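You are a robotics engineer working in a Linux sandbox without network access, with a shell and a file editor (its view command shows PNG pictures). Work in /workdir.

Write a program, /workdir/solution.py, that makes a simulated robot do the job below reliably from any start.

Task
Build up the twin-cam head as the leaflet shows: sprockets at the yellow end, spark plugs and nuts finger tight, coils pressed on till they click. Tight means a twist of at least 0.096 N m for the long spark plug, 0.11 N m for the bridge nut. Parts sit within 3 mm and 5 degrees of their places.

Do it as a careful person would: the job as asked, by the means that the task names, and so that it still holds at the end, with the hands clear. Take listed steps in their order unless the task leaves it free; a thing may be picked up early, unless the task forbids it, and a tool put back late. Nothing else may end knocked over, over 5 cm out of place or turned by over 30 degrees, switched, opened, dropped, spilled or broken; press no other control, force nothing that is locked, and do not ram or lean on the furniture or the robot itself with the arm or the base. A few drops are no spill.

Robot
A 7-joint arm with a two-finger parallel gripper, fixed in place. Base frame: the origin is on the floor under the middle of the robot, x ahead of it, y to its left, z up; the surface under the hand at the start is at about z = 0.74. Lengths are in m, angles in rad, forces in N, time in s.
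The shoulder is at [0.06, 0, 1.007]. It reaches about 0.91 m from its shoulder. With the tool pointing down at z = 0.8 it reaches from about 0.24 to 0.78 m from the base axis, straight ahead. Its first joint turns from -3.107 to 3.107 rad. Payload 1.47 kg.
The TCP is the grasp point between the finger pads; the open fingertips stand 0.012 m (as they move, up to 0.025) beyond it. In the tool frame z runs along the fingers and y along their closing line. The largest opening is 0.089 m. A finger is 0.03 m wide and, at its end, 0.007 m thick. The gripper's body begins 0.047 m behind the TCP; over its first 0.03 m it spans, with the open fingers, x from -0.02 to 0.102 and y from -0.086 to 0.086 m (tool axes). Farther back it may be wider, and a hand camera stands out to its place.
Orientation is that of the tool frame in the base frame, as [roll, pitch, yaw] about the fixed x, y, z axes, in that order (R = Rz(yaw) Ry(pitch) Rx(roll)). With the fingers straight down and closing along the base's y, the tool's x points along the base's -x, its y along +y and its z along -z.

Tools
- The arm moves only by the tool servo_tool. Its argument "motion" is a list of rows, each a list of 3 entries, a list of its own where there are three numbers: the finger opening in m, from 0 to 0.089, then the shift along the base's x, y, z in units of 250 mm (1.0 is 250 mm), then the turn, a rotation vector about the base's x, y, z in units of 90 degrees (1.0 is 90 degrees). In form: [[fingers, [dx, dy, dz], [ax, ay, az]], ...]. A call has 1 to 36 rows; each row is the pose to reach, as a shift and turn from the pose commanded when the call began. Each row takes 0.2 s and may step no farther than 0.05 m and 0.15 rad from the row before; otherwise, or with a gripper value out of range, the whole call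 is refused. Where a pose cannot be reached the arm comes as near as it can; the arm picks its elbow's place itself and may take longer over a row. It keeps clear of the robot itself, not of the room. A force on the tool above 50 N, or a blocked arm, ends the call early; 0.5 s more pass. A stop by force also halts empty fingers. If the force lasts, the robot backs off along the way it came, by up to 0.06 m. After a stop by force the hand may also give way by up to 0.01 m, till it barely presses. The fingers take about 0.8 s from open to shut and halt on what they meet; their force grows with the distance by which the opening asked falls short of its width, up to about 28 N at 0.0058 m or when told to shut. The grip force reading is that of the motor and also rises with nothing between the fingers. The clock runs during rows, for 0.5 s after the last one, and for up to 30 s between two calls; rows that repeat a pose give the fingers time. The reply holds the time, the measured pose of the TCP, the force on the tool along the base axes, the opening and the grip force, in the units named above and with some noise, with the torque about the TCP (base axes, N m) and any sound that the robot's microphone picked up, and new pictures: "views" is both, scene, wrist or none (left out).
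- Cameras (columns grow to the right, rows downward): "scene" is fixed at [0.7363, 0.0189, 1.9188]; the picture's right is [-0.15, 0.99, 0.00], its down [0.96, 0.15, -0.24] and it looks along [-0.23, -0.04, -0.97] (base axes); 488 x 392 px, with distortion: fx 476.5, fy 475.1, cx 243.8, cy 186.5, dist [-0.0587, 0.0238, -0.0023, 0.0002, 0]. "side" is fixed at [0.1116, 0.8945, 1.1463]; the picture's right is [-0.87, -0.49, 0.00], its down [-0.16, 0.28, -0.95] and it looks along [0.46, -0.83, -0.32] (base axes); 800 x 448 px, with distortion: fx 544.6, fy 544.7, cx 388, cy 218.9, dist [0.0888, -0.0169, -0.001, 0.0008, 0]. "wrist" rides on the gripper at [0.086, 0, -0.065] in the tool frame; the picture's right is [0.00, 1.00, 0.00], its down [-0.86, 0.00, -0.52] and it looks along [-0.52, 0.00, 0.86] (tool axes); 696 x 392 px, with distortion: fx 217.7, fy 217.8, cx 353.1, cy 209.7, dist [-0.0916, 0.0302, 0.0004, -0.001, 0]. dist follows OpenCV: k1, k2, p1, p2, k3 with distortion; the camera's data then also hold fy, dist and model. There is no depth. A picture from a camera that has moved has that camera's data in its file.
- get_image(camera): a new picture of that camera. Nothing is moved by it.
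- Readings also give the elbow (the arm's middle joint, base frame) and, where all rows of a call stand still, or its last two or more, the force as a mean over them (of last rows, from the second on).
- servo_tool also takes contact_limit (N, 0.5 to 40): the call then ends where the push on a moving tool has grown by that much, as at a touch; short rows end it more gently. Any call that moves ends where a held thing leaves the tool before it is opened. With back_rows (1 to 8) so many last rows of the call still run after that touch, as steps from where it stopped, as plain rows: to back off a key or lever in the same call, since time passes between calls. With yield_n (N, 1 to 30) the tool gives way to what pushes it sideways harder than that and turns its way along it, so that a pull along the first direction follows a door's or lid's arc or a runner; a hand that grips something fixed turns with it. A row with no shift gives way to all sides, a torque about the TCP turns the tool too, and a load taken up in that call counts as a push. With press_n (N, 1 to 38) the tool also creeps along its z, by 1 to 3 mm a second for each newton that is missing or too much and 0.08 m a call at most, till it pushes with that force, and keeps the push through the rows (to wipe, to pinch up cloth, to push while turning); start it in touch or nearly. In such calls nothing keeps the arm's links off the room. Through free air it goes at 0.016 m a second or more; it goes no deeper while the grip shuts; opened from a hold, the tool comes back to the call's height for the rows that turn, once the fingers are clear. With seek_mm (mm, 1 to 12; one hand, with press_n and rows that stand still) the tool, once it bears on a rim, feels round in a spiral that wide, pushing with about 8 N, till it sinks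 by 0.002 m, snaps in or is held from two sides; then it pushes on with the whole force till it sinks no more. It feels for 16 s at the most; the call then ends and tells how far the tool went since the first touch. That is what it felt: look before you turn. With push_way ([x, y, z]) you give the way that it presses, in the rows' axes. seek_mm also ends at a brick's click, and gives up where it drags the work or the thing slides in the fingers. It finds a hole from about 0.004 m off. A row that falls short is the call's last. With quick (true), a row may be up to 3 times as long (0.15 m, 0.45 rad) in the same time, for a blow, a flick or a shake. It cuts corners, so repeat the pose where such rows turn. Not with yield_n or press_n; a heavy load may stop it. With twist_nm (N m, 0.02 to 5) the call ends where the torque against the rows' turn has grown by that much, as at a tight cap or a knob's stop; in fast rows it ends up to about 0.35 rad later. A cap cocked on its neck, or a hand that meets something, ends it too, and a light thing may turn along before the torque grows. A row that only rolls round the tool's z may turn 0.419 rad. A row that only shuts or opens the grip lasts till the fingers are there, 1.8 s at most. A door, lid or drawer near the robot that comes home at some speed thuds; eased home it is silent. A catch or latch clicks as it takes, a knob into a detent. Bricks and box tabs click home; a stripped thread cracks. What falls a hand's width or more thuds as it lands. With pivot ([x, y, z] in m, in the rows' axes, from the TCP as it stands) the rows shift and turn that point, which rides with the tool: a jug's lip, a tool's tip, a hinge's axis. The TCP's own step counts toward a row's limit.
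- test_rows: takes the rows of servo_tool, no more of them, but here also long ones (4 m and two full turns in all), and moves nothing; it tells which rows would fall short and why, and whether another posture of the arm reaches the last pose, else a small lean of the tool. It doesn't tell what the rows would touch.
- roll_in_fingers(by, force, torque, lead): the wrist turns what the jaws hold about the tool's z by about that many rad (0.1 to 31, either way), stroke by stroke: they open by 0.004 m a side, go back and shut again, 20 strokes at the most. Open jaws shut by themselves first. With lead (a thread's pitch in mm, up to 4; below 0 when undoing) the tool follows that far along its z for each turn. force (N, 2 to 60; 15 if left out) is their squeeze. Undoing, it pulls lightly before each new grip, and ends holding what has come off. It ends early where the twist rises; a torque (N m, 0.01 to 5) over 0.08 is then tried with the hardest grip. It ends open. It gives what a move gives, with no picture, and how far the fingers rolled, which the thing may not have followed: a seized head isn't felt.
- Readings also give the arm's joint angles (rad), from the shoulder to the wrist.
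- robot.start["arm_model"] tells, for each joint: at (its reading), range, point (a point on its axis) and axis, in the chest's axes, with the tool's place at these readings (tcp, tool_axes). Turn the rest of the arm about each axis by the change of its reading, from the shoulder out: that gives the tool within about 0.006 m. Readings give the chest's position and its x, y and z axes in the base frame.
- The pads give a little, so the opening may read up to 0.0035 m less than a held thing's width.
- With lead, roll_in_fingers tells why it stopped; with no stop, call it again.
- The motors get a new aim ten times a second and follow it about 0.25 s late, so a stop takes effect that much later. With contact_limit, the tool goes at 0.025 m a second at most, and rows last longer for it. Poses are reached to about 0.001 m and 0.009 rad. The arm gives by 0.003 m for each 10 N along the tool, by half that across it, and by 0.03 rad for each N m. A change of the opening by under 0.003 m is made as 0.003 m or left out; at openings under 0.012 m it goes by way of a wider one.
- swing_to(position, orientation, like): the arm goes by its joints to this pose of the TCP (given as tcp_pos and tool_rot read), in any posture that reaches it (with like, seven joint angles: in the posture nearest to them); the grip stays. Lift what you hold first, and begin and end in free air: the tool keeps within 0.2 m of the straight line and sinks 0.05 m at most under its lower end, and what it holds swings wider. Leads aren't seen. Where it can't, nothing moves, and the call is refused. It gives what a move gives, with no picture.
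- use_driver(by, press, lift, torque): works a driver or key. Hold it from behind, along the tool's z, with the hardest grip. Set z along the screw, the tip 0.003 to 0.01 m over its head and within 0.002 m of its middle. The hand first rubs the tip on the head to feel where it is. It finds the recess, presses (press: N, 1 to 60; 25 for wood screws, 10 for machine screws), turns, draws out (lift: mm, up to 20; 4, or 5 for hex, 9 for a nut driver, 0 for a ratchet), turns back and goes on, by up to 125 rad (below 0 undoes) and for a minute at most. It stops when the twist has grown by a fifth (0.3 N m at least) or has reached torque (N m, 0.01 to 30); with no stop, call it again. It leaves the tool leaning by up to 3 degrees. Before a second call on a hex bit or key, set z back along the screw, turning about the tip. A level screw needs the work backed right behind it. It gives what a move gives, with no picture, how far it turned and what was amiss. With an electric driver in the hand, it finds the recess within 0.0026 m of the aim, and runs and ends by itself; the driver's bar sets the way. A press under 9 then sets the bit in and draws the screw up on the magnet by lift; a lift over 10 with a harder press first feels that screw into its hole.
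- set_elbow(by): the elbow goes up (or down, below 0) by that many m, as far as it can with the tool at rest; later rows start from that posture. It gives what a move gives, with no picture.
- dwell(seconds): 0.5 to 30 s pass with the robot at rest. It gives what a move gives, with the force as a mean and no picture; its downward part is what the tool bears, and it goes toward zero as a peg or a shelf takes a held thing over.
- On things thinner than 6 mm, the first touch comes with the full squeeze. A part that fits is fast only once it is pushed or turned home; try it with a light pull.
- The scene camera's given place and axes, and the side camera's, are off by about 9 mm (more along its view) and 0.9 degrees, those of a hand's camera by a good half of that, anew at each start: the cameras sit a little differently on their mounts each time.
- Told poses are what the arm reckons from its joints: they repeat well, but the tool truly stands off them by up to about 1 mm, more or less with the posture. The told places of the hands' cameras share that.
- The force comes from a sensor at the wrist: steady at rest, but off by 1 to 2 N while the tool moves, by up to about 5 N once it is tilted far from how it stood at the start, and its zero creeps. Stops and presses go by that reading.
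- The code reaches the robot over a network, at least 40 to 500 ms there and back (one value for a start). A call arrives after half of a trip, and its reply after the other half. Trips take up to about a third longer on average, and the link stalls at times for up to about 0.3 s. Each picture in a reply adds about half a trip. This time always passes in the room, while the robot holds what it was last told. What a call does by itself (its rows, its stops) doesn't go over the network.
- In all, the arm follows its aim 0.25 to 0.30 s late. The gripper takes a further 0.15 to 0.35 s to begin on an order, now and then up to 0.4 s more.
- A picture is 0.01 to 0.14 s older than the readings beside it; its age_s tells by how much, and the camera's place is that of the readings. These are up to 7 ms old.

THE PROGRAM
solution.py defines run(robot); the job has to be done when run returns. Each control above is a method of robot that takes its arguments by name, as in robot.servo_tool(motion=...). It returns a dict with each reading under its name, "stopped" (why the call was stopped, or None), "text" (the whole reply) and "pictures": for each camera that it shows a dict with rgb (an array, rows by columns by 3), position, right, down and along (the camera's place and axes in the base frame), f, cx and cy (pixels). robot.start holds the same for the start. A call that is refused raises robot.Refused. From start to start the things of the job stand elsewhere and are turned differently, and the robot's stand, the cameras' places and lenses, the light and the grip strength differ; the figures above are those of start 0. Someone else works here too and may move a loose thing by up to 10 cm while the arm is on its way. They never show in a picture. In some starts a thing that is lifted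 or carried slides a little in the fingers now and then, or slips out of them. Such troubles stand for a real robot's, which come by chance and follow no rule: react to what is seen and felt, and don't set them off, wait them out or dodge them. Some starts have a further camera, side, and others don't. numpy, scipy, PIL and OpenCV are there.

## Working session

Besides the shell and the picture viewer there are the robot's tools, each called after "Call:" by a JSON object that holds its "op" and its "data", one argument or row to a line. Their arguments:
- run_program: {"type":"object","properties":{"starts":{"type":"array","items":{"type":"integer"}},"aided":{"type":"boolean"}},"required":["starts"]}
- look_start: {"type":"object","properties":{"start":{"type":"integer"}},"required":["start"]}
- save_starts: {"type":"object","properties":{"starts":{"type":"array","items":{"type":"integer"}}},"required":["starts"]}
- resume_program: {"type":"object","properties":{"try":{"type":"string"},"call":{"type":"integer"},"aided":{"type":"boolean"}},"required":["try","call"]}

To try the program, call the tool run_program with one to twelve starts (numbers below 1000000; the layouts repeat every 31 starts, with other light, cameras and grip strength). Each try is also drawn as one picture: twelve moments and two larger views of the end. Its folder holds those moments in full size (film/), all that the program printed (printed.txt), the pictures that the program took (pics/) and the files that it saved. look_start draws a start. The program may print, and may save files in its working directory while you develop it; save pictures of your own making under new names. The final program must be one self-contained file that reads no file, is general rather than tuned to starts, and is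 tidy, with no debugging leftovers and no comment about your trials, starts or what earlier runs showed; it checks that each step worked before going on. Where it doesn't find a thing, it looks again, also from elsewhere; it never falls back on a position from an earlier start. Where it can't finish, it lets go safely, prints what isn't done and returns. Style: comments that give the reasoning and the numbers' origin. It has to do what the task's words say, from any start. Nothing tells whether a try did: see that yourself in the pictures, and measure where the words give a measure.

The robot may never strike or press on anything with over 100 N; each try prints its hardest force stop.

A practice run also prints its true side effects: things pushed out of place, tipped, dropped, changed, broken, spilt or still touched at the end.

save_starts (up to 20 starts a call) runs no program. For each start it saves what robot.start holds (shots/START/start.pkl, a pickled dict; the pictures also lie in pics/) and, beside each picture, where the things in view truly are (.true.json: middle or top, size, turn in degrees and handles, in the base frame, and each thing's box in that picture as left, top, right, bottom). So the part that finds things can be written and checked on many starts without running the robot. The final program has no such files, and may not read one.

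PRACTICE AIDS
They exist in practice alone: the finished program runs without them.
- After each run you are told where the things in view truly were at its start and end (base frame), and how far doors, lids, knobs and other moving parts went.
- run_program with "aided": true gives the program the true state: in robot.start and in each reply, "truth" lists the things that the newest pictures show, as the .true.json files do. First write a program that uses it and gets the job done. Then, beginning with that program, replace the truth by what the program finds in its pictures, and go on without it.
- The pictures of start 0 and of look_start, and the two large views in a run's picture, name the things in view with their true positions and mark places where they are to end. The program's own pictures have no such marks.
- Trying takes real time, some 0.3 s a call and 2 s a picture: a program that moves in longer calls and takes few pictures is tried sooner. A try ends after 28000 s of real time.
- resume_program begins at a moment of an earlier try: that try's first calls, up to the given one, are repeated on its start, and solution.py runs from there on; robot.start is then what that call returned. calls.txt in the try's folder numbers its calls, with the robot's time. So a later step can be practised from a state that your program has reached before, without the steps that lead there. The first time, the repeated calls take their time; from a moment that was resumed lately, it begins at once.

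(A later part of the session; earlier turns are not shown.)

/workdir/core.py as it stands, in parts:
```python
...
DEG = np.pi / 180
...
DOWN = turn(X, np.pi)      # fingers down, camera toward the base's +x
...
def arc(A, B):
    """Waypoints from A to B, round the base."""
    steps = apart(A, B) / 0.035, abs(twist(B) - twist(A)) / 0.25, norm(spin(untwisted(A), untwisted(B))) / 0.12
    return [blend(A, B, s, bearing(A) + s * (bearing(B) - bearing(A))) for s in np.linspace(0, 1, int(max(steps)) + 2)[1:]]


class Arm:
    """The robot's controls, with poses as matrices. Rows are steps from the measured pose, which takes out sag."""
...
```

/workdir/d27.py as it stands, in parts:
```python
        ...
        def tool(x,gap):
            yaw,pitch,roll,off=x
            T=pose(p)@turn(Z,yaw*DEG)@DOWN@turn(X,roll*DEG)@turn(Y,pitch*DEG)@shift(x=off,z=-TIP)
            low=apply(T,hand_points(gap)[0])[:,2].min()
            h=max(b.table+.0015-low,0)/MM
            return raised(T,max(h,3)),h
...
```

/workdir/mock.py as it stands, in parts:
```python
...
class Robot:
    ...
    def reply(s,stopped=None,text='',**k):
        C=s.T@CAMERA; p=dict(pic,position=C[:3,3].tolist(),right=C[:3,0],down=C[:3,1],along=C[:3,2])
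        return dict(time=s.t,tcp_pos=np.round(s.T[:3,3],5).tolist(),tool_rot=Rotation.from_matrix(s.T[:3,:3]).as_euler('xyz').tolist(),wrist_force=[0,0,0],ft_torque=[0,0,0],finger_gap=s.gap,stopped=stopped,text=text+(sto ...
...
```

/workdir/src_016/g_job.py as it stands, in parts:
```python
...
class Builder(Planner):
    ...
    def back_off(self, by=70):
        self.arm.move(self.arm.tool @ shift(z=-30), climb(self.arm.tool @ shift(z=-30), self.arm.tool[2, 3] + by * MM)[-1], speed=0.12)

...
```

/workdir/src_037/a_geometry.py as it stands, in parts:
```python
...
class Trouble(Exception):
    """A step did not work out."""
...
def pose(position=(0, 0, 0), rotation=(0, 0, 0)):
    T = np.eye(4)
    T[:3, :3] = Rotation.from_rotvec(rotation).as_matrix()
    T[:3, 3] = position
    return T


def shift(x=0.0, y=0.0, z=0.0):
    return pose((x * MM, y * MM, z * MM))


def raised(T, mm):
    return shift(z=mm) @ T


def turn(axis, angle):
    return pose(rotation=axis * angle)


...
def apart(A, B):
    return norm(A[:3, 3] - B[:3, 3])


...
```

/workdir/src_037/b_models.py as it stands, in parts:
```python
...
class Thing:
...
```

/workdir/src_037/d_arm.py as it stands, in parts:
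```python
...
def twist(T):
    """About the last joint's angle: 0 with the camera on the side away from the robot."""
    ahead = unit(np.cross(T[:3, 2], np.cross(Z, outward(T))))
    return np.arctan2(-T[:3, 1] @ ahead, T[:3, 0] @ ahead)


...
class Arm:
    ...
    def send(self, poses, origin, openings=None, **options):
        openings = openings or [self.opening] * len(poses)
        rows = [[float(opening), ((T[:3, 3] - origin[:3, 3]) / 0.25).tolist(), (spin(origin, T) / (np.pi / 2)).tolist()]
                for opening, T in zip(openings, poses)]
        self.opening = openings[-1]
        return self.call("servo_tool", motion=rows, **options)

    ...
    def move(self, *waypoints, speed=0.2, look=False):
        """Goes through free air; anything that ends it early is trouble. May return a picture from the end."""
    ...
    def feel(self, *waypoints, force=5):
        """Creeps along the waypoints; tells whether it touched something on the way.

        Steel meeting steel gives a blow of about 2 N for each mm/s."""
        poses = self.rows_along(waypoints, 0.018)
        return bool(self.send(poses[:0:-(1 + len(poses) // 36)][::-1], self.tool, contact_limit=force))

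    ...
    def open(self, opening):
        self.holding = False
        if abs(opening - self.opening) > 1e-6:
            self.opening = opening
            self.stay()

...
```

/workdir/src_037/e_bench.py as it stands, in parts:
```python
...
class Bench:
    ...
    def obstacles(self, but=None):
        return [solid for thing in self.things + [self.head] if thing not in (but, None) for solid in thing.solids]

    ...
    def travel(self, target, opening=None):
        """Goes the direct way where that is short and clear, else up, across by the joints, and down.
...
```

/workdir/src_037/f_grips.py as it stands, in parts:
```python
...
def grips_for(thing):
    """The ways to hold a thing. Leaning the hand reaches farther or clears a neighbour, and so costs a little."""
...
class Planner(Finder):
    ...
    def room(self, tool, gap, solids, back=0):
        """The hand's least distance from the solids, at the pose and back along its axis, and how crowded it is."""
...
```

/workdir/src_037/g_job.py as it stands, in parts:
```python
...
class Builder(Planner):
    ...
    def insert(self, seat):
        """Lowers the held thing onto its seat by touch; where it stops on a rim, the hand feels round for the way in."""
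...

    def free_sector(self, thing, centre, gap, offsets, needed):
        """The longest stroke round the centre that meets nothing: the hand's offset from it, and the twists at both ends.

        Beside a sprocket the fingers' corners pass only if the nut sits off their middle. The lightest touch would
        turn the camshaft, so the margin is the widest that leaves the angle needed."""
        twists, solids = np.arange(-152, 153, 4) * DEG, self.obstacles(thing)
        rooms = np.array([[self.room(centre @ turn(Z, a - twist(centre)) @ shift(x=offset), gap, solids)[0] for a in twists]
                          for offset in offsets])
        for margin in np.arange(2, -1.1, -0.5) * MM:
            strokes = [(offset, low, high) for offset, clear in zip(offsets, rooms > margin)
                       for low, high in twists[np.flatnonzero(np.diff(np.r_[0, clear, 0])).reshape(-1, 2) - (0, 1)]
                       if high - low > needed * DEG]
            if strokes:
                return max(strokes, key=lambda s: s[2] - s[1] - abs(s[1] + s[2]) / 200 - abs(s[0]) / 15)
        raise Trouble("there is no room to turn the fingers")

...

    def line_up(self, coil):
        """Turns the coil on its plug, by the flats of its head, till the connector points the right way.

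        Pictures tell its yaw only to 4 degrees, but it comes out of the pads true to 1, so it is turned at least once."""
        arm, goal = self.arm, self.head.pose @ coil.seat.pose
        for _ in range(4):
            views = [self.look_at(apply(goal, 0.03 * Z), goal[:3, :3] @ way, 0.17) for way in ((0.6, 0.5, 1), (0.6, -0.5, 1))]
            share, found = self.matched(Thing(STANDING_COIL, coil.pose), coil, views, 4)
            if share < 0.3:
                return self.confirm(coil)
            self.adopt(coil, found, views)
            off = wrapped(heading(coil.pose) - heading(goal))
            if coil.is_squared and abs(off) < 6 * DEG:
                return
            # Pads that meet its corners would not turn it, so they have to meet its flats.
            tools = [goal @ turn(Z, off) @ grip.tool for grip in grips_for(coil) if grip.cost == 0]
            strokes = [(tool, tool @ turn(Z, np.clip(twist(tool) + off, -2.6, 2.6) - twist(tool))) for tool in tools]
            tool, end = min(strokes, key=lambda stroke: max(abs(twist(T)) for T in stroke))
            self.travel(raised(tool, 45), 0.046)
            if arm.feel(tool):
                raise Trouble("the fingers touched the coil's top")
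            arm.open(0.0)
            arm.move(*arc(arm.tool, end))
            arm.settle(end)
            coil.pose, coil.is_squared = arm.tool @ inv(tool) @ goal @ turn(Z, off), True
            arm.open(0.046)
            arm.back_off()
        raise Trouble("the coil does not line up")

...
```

```bash
cd /workdir && cat > exp4.py <<'E'
import sys; sys.path.insert(0,'/workdir')
from dev import *
def run(robot):
    arm=Arm(robot); arm.opening=arm.gap
    def say(tag): print(tag,'tw',round(twist(arm.tool)/DEG,1),'gap',arm.gap,'Tz',arm.reply['ft_torque'][2],(arm.reply['stopped'] or '')[8:18],[t['yaw'] for t in arm.reply.get('truth',[]) if 'plug' in t['name']] if look else '')
    def at(a,off=0): return top@turn(Z,a*DEG-twist(top))@shift(x=off)
    def goto(a): arm.move(*[at(x) for x in np.linspace(twist(arm.tool)/DEG,a,4)[1:]],speed=.08)
    def own(by,tq):
        T=arm.tool; arm.open(0.0); arm.send([T@turn(Z,x*DEG) for x in np.linspace(0,by,int(abs(by)/2)+1)[1:]],T,twist_nm=tq,views='wrist' if look else 'none'); say(f'own {by} {tq}'); arm.open(.02)
    arm.move(raised(arm.tool,60))
    top=pose((0.5701,-0.0405,0.8762))@DOWN
    arm.move(*arc(arm.tool,raised(at(0),83))); arm.feel(at(0)); look=0
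    for tq in (.08,.12,.16,.21,.27): own(14,tq)
    arm.move(raised(arm.tool,83))
    top=pose((0.5701,0.0396,0.8762))@DOWN
    arm.move(*arc(arm.tool,raised(at(0),83))); arm.feel(at(0)); look=1
    for tq in (.05,.08,.12,.16,.3): own(-14,tq)
    arm.move(raised(arm.tool,83))
    top=pose((0.639,0.0918,0.901))@DOWN; look=0
    arm.move(*arc(arm.tool,raised(at(0),58))); arm.feel(at(0))
    for tq in (.08,.12,.12,.16,.16,.3): own(-14,tq)
    print(arm.heard)
E
cp exp4.py solution.py
```

```text
(no output)
```

Call:
{"op": "resume_program", "data": {
  "try": "037_start101",
  "call": 690,
  "aided": true
}}

```text
start 101: the program ran to its end; ended at 1835 s after 57 calls; force stops 0; side effects: none; picture: runs/041_start101/film.png
truly, at the start (base frame, m): bucket tappet middle [0.332, 0.285, 0.753], turned 82.0 degrees; bucket tappet middle [0.799, 0.258, 0.753], turned -15.0 degrees; bucket tappet middle [0.682, 0.492, 0.753], turned -171.0 degrees; bucket tappet middle [0.443, 0.434, 0.753], turned -88.0 degrees; bucket tappet middle [0.439, 0.383, 0.753], turned 35.0 degrees; bucket tappet middle [0.372, 0.036, 0.753], turned -78.0 degrees; bucket tappet middle [0.719, 0.125, 0.753], turned -126.0 degrees; bucket tappet middle [0.404, 0.129, 0.753], turned -68.0 degrees; inlet camshaft middle [0.599, -0.338, 0.783], turned -90.0 degrees; exhaust camshaft middle [0.794, -0.384, 0.768], turned -49.0 degrees; cam bridge middle [0.441, 0.215, 0.752], turned -89.0 degrees; cam bridge middle [0.469, 0.293, 0.752], turned -92.0 degrees; long spark plug middle [0.396, -0.156, 0.788], turned -76.0 degrees; long spark plug middle [0.41, -0.214, 0.788], turned -76.0 degrees; pencil coil middle [0.389, -0.302, 0.762], turned 140.0 degrees; pencil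 coil middle [0.509, -0.494, 0.754], turned 161.0 degrees
truly, at the end (base frame, m): bucket tappet middle [0.615, -0.022, 0.819], turned 36.0 degrees; bucket tappet middle [0.525, -0.058, 0.819], turned 46.0 degrees; bucket tappet middle [0.615, -0.058, 0.819], turned 71.0 degrees; bucket tappet middle [0.615, 0.057, 0.819], turned -58.0 degrees; bucket tappet middle [0.525, 0.022, 0.819], turned -79.0 degrees; bucket tappet middle [0.615, 0.022, 0.819], turned 173.0 degrees; bucket tappet middle [0.525, -0.022, 0.819], turned -82.0 degrees; inlet camshaft middle [0.525, -0.018, 0.847], turned -90.0 degrees; exhaust camshaft middle [0.615, -0.01, 0.847], turned -90.0 degrees; cam bridge middle [0.57, 0.092, 0.86], turned -90.0 degrees; cam bridge middle [0.571, -0.092, 0.86], turned -90.0 degrees; long spark plug middle [0.57, 0.04, 0.848], turned -40.0 degrees; long spark plug middle [0.57, -0.04, 0.848], turned -41.0 degrees; pencil coil middle [0.389, -0.302, 0.762], turned 140.0 degrees; pencil coil middle [0.509, -0.494, 0.754], turned 161.0 degrees; bridge nut middle [0.501, -0.092, 0.876], turned 45.0 degrees
own 14 0.08 tw 0.3 gap 0.0104 Tz 0.02 in row 2:  
own 14 0.12 tw 1.6 gap 0.0104 Tz -0.06 in row 3:  
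own 14 0.16 tw 15.3 gap 0.0104 Tz 0.05  
own 14 0.21 tw 29.2 gap 0.0104 Tz 0.15  
own 14 0.27 tw 43.1 gap 0.0104 Tz 0.05  
own -14 0.05 tw -0.5 gap 0.0104 Tz 0.02 in row 2:  [-40.0, -41.0]
own -14 0.08 tw -1.1 gap 0.0104 Tz 0.11 in row 2:  [-40.0, -41.0]
own -14 0.12 tw -2.7 gap 0.0104 Tz 0.1 in row 3:  [-40.0, -41.0]
own -14 0.16 tw -5.2 gap 0.0104 Tz 0.06 in row 3:  [-40.0, -41.0]
own -14 0.3 tw -19.0 gap 0.0104 Tz -0.07  [-40.0, -41.0]
own -14 0.08 tw -9.7 gap 0.0131 Tz 0.16 in row 7:  
own -14 0.12 tw -11.3 gap 0.0131 Tz 0.07 in row 3:  
own -14 0.12 tw -12.0 gap 0.0131 Tz 0.06 in row 2:  
own -14 0.16 tw -12.5 gap 0.0131 Tz 0.03 in row 2:  
own -14 0.16 tw -13.2 gap 0.0131 Tz 0.05 in row 2:  
own -14 0.3 tw -26.9 gap 0.0131 Tz -0.04
```

```bash
cd /workdir && python3 - <<'E'
p='src/g_job.py'; s=open(p).read()
a=s.index('    def free_sector'); b=s.index('    def line_up')
s=s[:a]+'''    def free_sector(self, thing, centre, gap):
        """The longest stroke round the centre that meets nothing: the hand's offset from it, and the twists at both ends.

        Beside a sprocket the fingers' corners pass only if the nut sits off their middle. The lightest touch would
        turn the camshaft, so the margin is the widest that leaves 70 degrees, a little more than from flat to flat."""
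        offsets, twists, solids = (0, 5, -5), np.arange(-152, 153, 4) * DEG, self.obstacles(thing)
        rooms = np.array([[self.room(centre @ turn(Z, a - twist(centre)) @ shift(x=offset), gap, solids)[0] for a in twists]
                          for offset in offsets])
        for margin in np.arange(2, -1.1, -0.5) * MM:
            strokes = [(offset, low, high) for offset, clear in zip(offsets, rooms > margin)
                       for low, high in twists[np.flatnonzero(np.diff(np.r_[0, clear, 0])).reshape(-1, 2) - (0, 1)]
                       if high - low > 70 * DEG]
            if strokes:
                return max(strokes, key=lambda s: s[2] - s[1] - abs(s[1] + s[2]) / 200 - abs(s[0]) / 15)
        raise Trouble("there is no room to turn the fingers")

    def screw(self, thing):
        """Runs a plug or nut down its thread in quick strokes, and the last 2 rad slowly, till the twist is reached.

        That is done by the hexagon: on a plug's ceramic the pads slide at 0.08 N m. As the twist may have been a mere
        peak, a whole stroke follows, in which the pads bear on the flats till they ride over the corners."""
        arm, grip, thread = self.arm, grips_for(Thing(thing.part, pose()))[0], THREADS[thing.part]
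        length = 2 * np.pi * thread.turns
        top = pose((*thing.pose[:2, 3], (self.head.pose @ thing.seat.pose @ grip.tool)[2, 3])) @ DOWN

        def at(angle, rolled, offset=0, depth=0):
            return top @ turn(Z, angle - twist(top)) @ shift(x=offset, z=depth + min(rolled, length) * PITCH / (2 * np.pi))

        offset, low, high = self.free_sector(thing, at(0, length, 0, thread.depth), thread.gap)
        start = at((low + high) / 2, thing.rolled)
        if apart(arm.tool, start) > 0.005 or arm.tool[2, 2] > -0.995:
            arm.back_off()
            self.travel(raised(start, 50), (grip.width + 8) * MM)
            if arm.feel(start):
                raise Trouble(f"the fingers touched something beside the {thing.kind.name}")
        origin, is_home = arm.tool, False
        while thing.rolled < 1.7 * length:
            is_quick, now = thing.rolled < length - 2.7, twist(origin)
            if is_quick:
                gap, depth, step, manner = grip.width + 6, 0, 0.4, dict(quick=True)
                first = low + (now - low) % (np.pi / 3)     # the pads meet a nut as they left it, and do not turn it back
                first = first if high - first > 0.7 else low
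                stroke = min(high - first, length - 2 - thing.rolled)
            else:
                gap, depth, step, manner = thread.gap, thread.depth, 0.07, dict(twist_nm=MOST_TWIST if is_home else thread.twist)
                stroke = min(high - low, 1.3 if is_home else 2.25)
                first = np.clip(now, low, high - stroke)
            back = [at(a, thing.rolled, offset, depth) for a in np.linspace(now, first, int(abs(now - first) / 0.4) + 2)[1:]]
            ahead = [at(first + a, thing.rolled + a, offset, depth) for a in np.linspace(0, stroke, int(stroke / step) + 2)]
            ...
'''+s[b:]
E
cat d27.py | head -40
```

```text
from scene import *
from scipy.optimize import differential_evolution
cases={'033_start67':[(123,-79),(-72,104),(122,-89),(128,-57)],'033_start68':[(-34,108),(-114,13),(126,-74),(-35,95)],'033_start69':[(83,-93),(-119,7),(131,-62)],'033_start73':[(123,61),(-114,8),(-123,34),(114,-50),(-113,40),(-113,70),(0,-93)]}
rng=np.random.default_rng(0)
for run,cs in cases.items():
    b=scene(run); first=14; done={s.part for s in SEATS[:first]}
    b.things=[t for t in b.things if t.part not in done and t.part is not NUT]+[Thing(s.part,b.head.pose@s.pose,s) for s in SEATS[:first]]
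    sol=b.obstacles()
    for u,v in cs:
        p=apply(b.head.pose,np.array([u,v,-74])*MM)
        def tool(x,gap):
            yaw,pitch,roll,off=x
            T=pose(p)@turn(Z,yaw*DEG)@DOWN@turn(X,roll*DEG)@turn(Y,pitch*DEG)@shift(x=off,z=-TIP)
            low=apply(T,hand_points(gap)[0])[:,2].min()
            h=max(b.table+.0015-low,0)/MM
            return raised(T,max(h,3)),h
        out=[]
        for rollmax,hmax in((0.01,3),(30,5)):
            def f(x):
                T,h=tool(x,22)
                if h>hmax: return .05+h*MM
                if not all(in_reach(U,173) for U in (T,raised(T,40),T@shift(z=-60))): return .045
                return -max(b.room(T,22,sol,60)[0],-.04)
            r=differential_evolution(f,[(0,360),(-45,65),(-rollmax,rollmax),(-13,13)],popsize=12,maxiter=14,polish=False,seed=1)
            out.append(f'{-r.fun*1000:5.1f} {np.round(r.x)}')
        print(run[9:],(u,v),*out,flush=True)
```

```bash
cd /workdir && cp wrapper.py solution.py && cat wrapper.py && wc -l src/* && cat src/g_job.py
```

```text
import sys; sys.path.insert(0,'/workdir')
import dev
def run(robot): dev.main(robot)
   178 src/a_geometry.py
   330 src/b_models.py
   304 src/c_vision.py
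   221 src/d_arm.py
   264 src/e_bench.py
   220 src/e_finder.py
   258 src/f_grips.py
   375 src/g_job.py
  2150 total


# ---------------------------------------------------------------- the job

class Builder(Planner):
    def __init__(self, arm):
        super().__init__(arm)
        self.held = self.grip = None        # the thing keeps the pose that it was taken from
        self.lost = None                    # as it was last seen

    def choose(self, seat):
        """The thing to go for: one that lies on the head, else the nearest that can go straight to the seat."""
        if not self.loose(seat.part) and not self.search(seat.part):
            raise Missing(f"no {seat.part.name} is to be seen")
        things = sorted(self.loose(seat.part), key=lambda thing: apart(thing.pose, self.head.pose @ seat.pose))
        for suits in (self.is_over_head, lambda thing: self.mounting_grip(thing, seat),
                      lambda thing: any(self.picks(thing, grips_for(thing))), lambda thing: True):
            for thing in filter(suits, things):
                return thing
        return None

    def take(self, thing, grip, views):
        arm, opening = self.arm, (grip.width + grip.spare) * MM
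        thing.tried.append(thing.pose @ grip.tool)
        self.travel(thing.pose @ grip.tool @ shift(z=-60), opening)
        view = arm.look()
        if self.matched(thing, thing, [view], 3)[0] > 0.3:
            thing.pose = self.matched(thing, thing, views + [view], 2)[1].pose
        elif len(thing.tried) == 1 and not thing.kind.stances:
            raise Trouble(f"the {thing.kind.name} has been moved")
        tool = thing.pose @ grip.tool
        arm.move(tool @ shift(z=-45), speed=0.1)
        if arm.feel(tool):
            if apply(inv(arm.tool), tool[:3, 3])[2] > 0.0015:
                raise Trouble(f"the fingers touched something beside the {thing.kind.name}")
            grip = replace(grip, tool=grip.tool @ shift(z=-2))      # they only brushed what it lies on
            tool = thing.pose @ grip.tool
        arm.settle(tool)
        arm.shut()
        gap = arm.gap / MM
        if abs(gap - grip.width) > grip.slack:
            arm.open(opening)
            raise Gone(thing) if gap < 4 else Trouble(f"the fingers shut to {gap:.0f} mm on the {thing.kind.name}")
        self.things.remove(thing)
        self.hold(thing, grip)
        # What has slid while it was drawn out may still stick in its rack, and would drag that along.
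        self.check_grip(arm.move(*climb(tool, tool[2, 3] + 0.014 + self.depth_in_holder(tool)), speed=0.15, look=True))
        if thing.part is PLUG and arm.gap / MM < gap - 1:
            raise Trouble("the spark plug has slid down to its terminal")

    def depth_in_holder(self, tool):
        """In a rack or cradle the held thing lies below their tops."""
        return np.clip(self.sunk(apply(tool, self.carried), self.relief()), 0, 0.045)

    def hold(self, thing, grip):
        self.held, self.grip = thing, grip
        slides = (0, PLUG_SLIDE) if thing.part is PLUG else (0,)
        self.carried = np.vstack([apply(inv(grip.tool) @ shift(z=-mm), thing.part.hull) for mm in slides])

    def let_go(self, by, T):
        thing = self.held
        thing.kind, thing.pose = FALLEN[thing.part], T
        self.things.append(thing)
        self.held = self.carried = None
        self.arm.open(min(self.arm.gap + by * MM, OPEN))
        return thing

    def put_down(self, goal):
        tool = goal @ self.grip.tool
        self.carry(raised(tool, 12 + self.depth_in_holder(tool) / MM))
        self.arm.feel(raised(tool, -4), force=4)
        self.let_go(self.grip.spare, goal)
        self.arm.back_off()

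    def shove(self, thing):
        arm, path = self.arm, self.way_to_shove(thing)
        if path is None:
            thing.refusals += 1
            raise Trouble(f"there is no way to take the {thing.kind.name}")
        thing.tried.append(path[0])
        self.travel(path[0] @ shift(z=-60), 0.0)
        if not arm.feel(path[0]):
            arm.feel(path[-1], force=8)
            thing.kind, thing.pose = FALLEN[thing.part], pose((arm.tool - path[0])[:3, 3]) @ thing.pose
        arm.move(arm.tool @ shift(z=-60), speed=0.08)
        arm.back_off()

    def check_grip(self, view):
        """Things may slide between the pads: downward, round the closing line, and a camshaft round its length.

        One picture tells that to about 2 mm and 3 degrees, unless the fingers hide too much; the rest is left to the touch."""
        tool, kind = self.arm.tool, FALLEN[self.held.part]
        if kind.part in (PLUG, TAPPET, NUT):
            return
        pads, T = tool @ shift(z=TIP - 8), tool @ inv(self.grip.tool)
        rolls = kind.part in CAMSHAFTS and self.grip.mounts
        guesses = [raised(T, -mm) for mm in range(-5, 31 if kind.part is COIL else 11, 5)]
        guesses += [pads @ turn(Y, angle * DEG) @ inv(pads) @ T for angle in both(6, 12)]
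        guesses += [T @ turn(X, angle * DEG) for angle in both(25) * rolls]
        _, unmoved = fit(kind, T, [view], loose=(0.7, 0.5, 0.7, 0, 1, 0), axes=pads, start=2)
        found, share = max((fit(kind, guess, [view], loose=(3, 0.5, 3, 8 * rolls, 5, 0), axes=pads, start=5)
                            for guess in guesses), key=lambda result: result[1])
        is_clearly_better = share > max(unmoved + (0.04 if rolls else 0.2), 0.55)
        if is_clearly_better and (apart(found, T) > 0.002 or norm(spin(found, T)) > 3 * DEG):
            self.hold(self.held, replace(self.grip, tool=inv(found) @ tool))

    def insert(self, seat):
        """Lowers the held thing onto its seat by touch; where it stops on a rim, the hand feels round for the way in."""
        arm, T = self.arm, self.way_onto(seat, self.grip)
        if T is None:
            raise Trouble("there is no room for the hand at the seat")
        self.check_grip(self.carry(raised(T @ self.grip.tool, seat.entry + 10)))
        goal = T @ self.grip.tool
        arm.move(raised(goal, seat.entry + 6), speed=0.08)
        arm.feel(raised(goal, seat.entry + 3), raised(goal, -6))
        if arm.tool[2, 3] - goal[2, 3] > min(2, seat.entry / 2) * MM:
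            arm.stay(2, press_n=8, seek_mm=4, push_way=[0, 0, -1])
            arm.feel(raised(arm.tool, -6 - (arm.tool[2, 3] - goal[2, 3]) / MM))
        height = (arm.tool[2, 3] - goal[2, 3]) / MM
        if not -5 < height < max(2.5, seat.entry / 2):
            arm.move(raised(arm.tool, seat.entry + 12 - height), speed=0.08)
            raise Trouble(f"the {seat.part.name} stops {height:.0f} mm from its seat")
        if seat.part is NUT:        # it sits loosely on the stud's tip till its thread has caught
            self.held.rolled = np.clip(2.6 - twist(arm.tool), 0.2, 2)
            arm.send(arm.rows_along([arm.tool @ turn(Z, self.held.rolled)], 0.1)[1:], arm.tool, press_n=3)
        felt = arm.tool @ inv(self.grip.tool)
        self.let_go(seat.release, pose((*felt[:2, 3], T[2, 3]), Z * heading(T))).seat = seat

    def bring(self, seat):
        """Puts a thing on the seat or, if it lies badly for that, turns it or lays it handier."""
        thing = self.choose(seat)
        if thing is None:           # the search found it in a seat
            return
        views = self.locate(thing)
        if thing.seat:
            return
        grip = self.mounting_grip(thing, seat)
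        if grip:
            self.take(thing, grip, views)
            return self.insert(seat)
        grip, goal = self.moving_grip(thing, seat)
        if grip:
            self.take(thing, grip, views)
            thing.tried.append(goal)
            return self.put_down(goal)
        self.shove(thing)

    def free_sector(self, thing, centre, gap, offsets, needed):
        """The longest stroke round the centre that meets nothing: the hand's offset from it, and the twists at both ends.

        Beside a sprocket the fingers' corners pass only if the nut sits off their middle. The lightest touch would
        turn the camshaft, so the margin is the widest that leaves the angle needed."""
        twists, solids = np.arange(-152, 153, 4) * DEG, self.obstacles(thing)
        rooms = np.array([[self.room(centre @ turn(Z, a - twist(centre)) @ shift(x=offset), gap, solids)[0] for a in twists]
                          for offset in offsets])
        for margin in np.arange(2, -1.1, -0.5) * MM:
            strokes = [(offset, low, high) for offset, clear in zip(offsets, rooms > margin)
                       for low, high in twists[np.flatnonzero(np.diff(np.r_[0, clear, 0])).reshape(-1, 2) - (0, 1)]
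                       if high - low > needed * DEG]
            if strokes:
                return max(strokes, key=lambda s: s[2] - s[1] - abs(s[1] + s[2]) / 200 - abs(s[0]) / 15)
        raise Trouble("there is no room to turn the fingers")

    def screw(self, thing):
        """Runs a plug or nut down its thread in long strokes; the last 2 rad are rolled slowly, till the twist is reached."""
        arm, grip = self.arm, grips_for(Thing(thing.part, pose()))[0]
        torque, turns = THREADS[thing.part]
        length, gap = 2 * np.pi * turns, grip.width + 6
        top = pose((*thing.pose[:2, 3], (self.head.pose @ thing.seat.pose @ grip.tool)[2, 3])) @ DOWN

        def at(angle, rolled, offset=0):
            return raised(top, -min(rolled, length) * PITCH / (2 * np.pi)) @ turn(Z, angle - twist(top)) @ shift(x=offset)

        # From flat to flat it is 60 degrees; after a shorter stroke the shutting pads turn a nut the rest of the way.
        sectors = [self.free_sector(thing, at(0, length), gap, *wish) for wish in (((0,), 46), ((0, 5, -5), 70))]
        start = at(np.mean(sectors[0][1:]), thing.rolled)
        if apart(arm.tool, start) > 0.005 or arm.tool[2, 2] > -0.995:
            arm.back_off()
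            self.travel(raised(start, 50), (gap + 2) * MM)
            if arm.feel(start):
                raise Trouble(f"the fingers touched something beside the {thing.kind.name}")
        origin = arm.tool
        while thing.rolled < 1.7 * length:
            is_quick = thing.rolled < length - 2.7
            offset, low, high = sectors[int(is_quick)]
            now = twist(origin)
            first = low + (now - low) % (np.pi / 3)     # the pads meet a nut's flats again
            if high - first < 0.7:
                first = low
            stroke = np.clip(high - first, 0.12, length - 2 - thing.rolled if is_quick else 9)
            back = [at(a, thing.rolled, offset) for a in np.linspace(now, first, int(abs(now - first) / 0.4) + 2)[1:]]
            poses, openings = [origin] + back + back[-1:], [gap * MM] * (len(back) + 2)
            if is_quick:
                ahead = [at(first + a, thing.rolled + a, offset) for a in np.linspace(0, stroke, int(stroke / 0.4) + 2)]
                stopped = arm.send(poses + ahead + ahead[-1:], origin, openings + [0] * (len(ahead) + 1), quick=True)
                # The thread now holds the hand, so what it misses its pose by is not sag, and must not be made up for.
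                origin, thing.rolled = ahead[-1], thing.rolled + stroke
                # The arm gives by 0.15 mm for each N across it, so the push along the closing line tells how far it is off.
                top[:3, 3] += origin[:3, 1] * (origin[:3, 1] @ arm.reply["wrist_force"]) * 0.15 * MM / 2
            else:
                arm.send(poses, origin, openings, quick=True)
                stopped = arm.call("roll_in_fingers", by=float(stroke if stroke < 2.7 else 12), lead=PITCH, torque=torque)
                origin, arm.opening = arm.tool, arm.gap
                thing.rolled += float(arm.reply.get("fingers rolled", 0))
                if stopped and "torque" in stopped:
                    thing.pose = raised(self.head.pose @ thing.seat.pose, -turns * PITCH)
                    return
            if arm.gap < 0.007:
                raise Gone(thing)
            if stopped and is_quick:
                raise Trouble(stopped)
        raise Trouble("the thread does not come tight")

    def line_up(self, coil):
        """Turns the coil on its plug, by the flats of its head, till the connector points the right way.

        Pictures tell its yaw only to 4 degrees, but it comes out of the pads true to 1, so it is turned at least once."""
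        arm, goal = self.arm, self.head.pose @ coil.seat.pose
        for _ in range(4):
            views = [self.look_at(apply(goal, 0.03 * Z), goal[:3, :3] @ way, 0.17) for way in ((0.6, 0.5, 1), (0.6, -0.5, 1))]
            share, found = self.matched(Thing(STANDING_COIL, coil.pose), coil, views, 4)
            if share < 0.3:
                return self.confirm(coil)
            self.adopt(coil, found, views)
            off = wrapped(heading(coil.pose) - heading(goal))
            if coil.is_squared and abs(off) < 6 * DEG:
                return
            # Pads that meet its corners would not turn it, so they have to meet its flats.
            tools = [goal @ turn(Z, off) @ grip.tool for grip in grips_for(coil) if grip.cost == 0]
            strokes = [(tool, tool @ turn(Z, np.clip(twist(tool) + off, -2.6, 2.6) - twist(tool))) for tool in tools]
            tool, end = min(strokes, key=lambda stroke: max(abs(twist(T)) for T in stroke))
            self.travel(raised(tool, 45), 0.046)
            if arm.feel(tool):
                raise Trouble("the fingers touched the coil's top")
            arm.open(0.0)
            arm.move(*arc(arm.tool, end))
            arm.settle(end)
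            coil.pose, coil.is_squared = arm.tool @ inv(tool) @ goal @ turn(Z, off), True
            arm.open(0.046)
            arm.back_off()
        raise Trouble("the coil does not line up")

    def press_on(self, coil):
        """Presses the coil home with the shut fingertips, no harder than it takes: pads on its sides would slide."""
        arm = self.arm
        top = pose(apply(self.head.pose @ coil.seat.pose, (47 + TIP) * MM * Z), Z * bearing(coil.pose)) @ DOWN
        self.travel(raised(top, 30), 0.0)
        arm.feel(raised(top, -6))
        arm.heard = ""
        for force in (15, 23, 31, 38):
            arm.stay(6, press_n=force)
            coil.has_clicked = "snap" in arm.heard or "click" in arm.heard
            if coil.has_clicked:
                return arm.back_off()
        raise Trouble("the coil does not click")

    def turn_by_sprocket(self, cam, angle):
        """Pinches the sprocket's top 6 mm and leans the hand round with it, within the 18 degrees between nut and bridge."""
        arm, axle = self.arm, self.head.pose @ cam.seat.pose
        pinch = min((shift(x=115, z=SPROCKET - 6 + TIP) @ turn(Z, a * DEG) @ DOWN for a in both(90)), key=lambda T: abs(twist(axle @ T)))
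        leans = np.copysign(5 * DEG, cam.seat.pose[1, 3]) + np.linspace(-0.5, 0.5, 9) * np.clip(angle, -18 * DEG, 18 * DEG)
        path = [axle @ turn(X, lean) @ pinch for lean in leans]
        self.travel(path[0] @ shift(z=-30), 0.013)
        if not arm.feel(path[0]):
            arm.open(0.0)
            arm.move(*path[1:])
            arm.open(0.013)
        arm.back_off()

    def level_lobes(self, cam):
        """A camshaft turns freely. If its lobes' noses no longer lie level, which pictures tell to a degree, it is turned back."""
        goal = self.head.pose @ cam.seat.pose
        guesses = [Thing(cam.kind, goal @ turn(X, a * DEG)) for a in [0] + both(12, 24, 36)]
        for _ in range(6):
            views = [self.look_at(apply(goal, 0.045 * end * X), goal[:3, :3] @ (0.8 * end, side, 1), 0.15)
                     for end, side in ((-1, -0.4), (-1, 0.4), (1, 0.4), (1, -0.4))]
            _, found = max((self.matched(guess, cam, views, 3, (2, 1, 1, 10, 0, 0)) for guess in guesses), key=lambda match: match[0])
            angle = spin(found.pose, goal) @ goal[:3, 0]
            if abs(angle) < 3.2 * DEG:
                return
            self.turn_by_sprocket(cam, angle)
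        raise Trouble(f"the lobes of the {cam.kind.name} do not lie level")

    def confirm(self, thing):
        """Looks whether a thing that was let go on its seat sits there, the right way up."""
        seat = thing.seat
        views = [self.look_over()] + self.look_round(thing, (90,))
        share, found = self.matched(thing, thing, views, 4, (2, 2, 3, 0, 0, 1))
        if thing.part is TAPPET:
            found.pose = turned_to_shim(found.pose, views)
        if thing.part in CAMSHAFTS:
            found.pose = turned_to_sprocket(found.pose, views)
        if share < 0.4 or not self.sits(found, seat):
            thing.seat = None
            self.examine(thing, views)
            if thing.seat is not seat:
                raise Trouble(f"the {thing.kind.name} does not sit")
        return views[0]

    def finish(self, thing):
        if thing.part in THREADS:
            self.screw(thing)
        self.arm.back_off()
        if thing.part is COIL:
            self.line_up(thing)
            if not thing.has_clicked:
                self.press_on(thing)
                self.line_up(thing)
        self.overview = self.look_over() if thing.part in (PLUG, NUT, COIL) else self.confirm(thing)

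    def free_hand(self):
        """After trouble: a thing that is still held goes back to where it came from, and the hand draws clear."""
        arm = self.arm
        if self.held and arm.holding:
            return self.put_down(self.held.pose)
        if self.held:
            self.lost = Thing(FALLEN[self.held.part], arm.tool @ inv(self.grip.tool))
            self.held = self.carried = None
        if arm.opening == 0:
            arm.open(min(arm.gap + 0.008, OPEN))
        if not self.is_clear([arm.tool], 0.015):
            arm.back_off()

    def fill(self, seat):
        """Tries till the seat is filled. What goes missing is looked for at once, as it may lie in the way."""
        went_well = True
        for _ in range(20):
            try:
                if not went_well:
                    self.free_hand()
                went_well = True
                if self.lost:
                    lost, self.lost = self.lost, None
                    self.search(lost.part, lost)
                if not self.on(seat):
                    self.bring(seat)
                if self.on(seat):
                    return self.finish(self.on(seat))
            except Trouble as trouble:
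                print(f"{seat.part.name}: {trouble}")
                went_well = False
                if isinstance(trouble, Gone):
                    self.things.remove(trouble.thing)
                    self.lost = trouble.thing
        raise Trouble(f"giving up on the {seat.part.name}")

    def withdraw(self):
        """Lets go of whatever is held, no higher than on what is beneath it, and takes the hand up."""
        with suppress(Trouble):
            self.free_hand()
        with suppress(Trouble):
            if self.held and self.arm.holding:
                self.arm.feel(raised(self.arm.tool, (self.table - self.arm.tool[2, 3]) / MM), force=4)
                self.let_go(10, self.arm.tool @ inv(self.grip.tool))
        with suppress(Trouble):
            self.arm.rise(self.table + 0.3)


def run(robot):
    builder = Builder(Arm(robot))
    undone = [seat.part.name for seat in SEATS] + ["levelling the cam lobes"]
    try:
        builder.survey()
        builder.overview = builder.look_over()
        for seat in SEATS:
            builder.fill(seat)
            undone.pop(0)
        for seat in SEATS:
            if seat.part in CAMSHAFTS:
                builder.level_lobes(builder.on(seat))
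        undone.pop(0)
    except Exception as reason:         # whatever went wrong, the hand has to end safe
        print(reason)
    builder.withdraw()
    print("Not done: " + ", ".join(undone) if undone else "The head is built up.")
```

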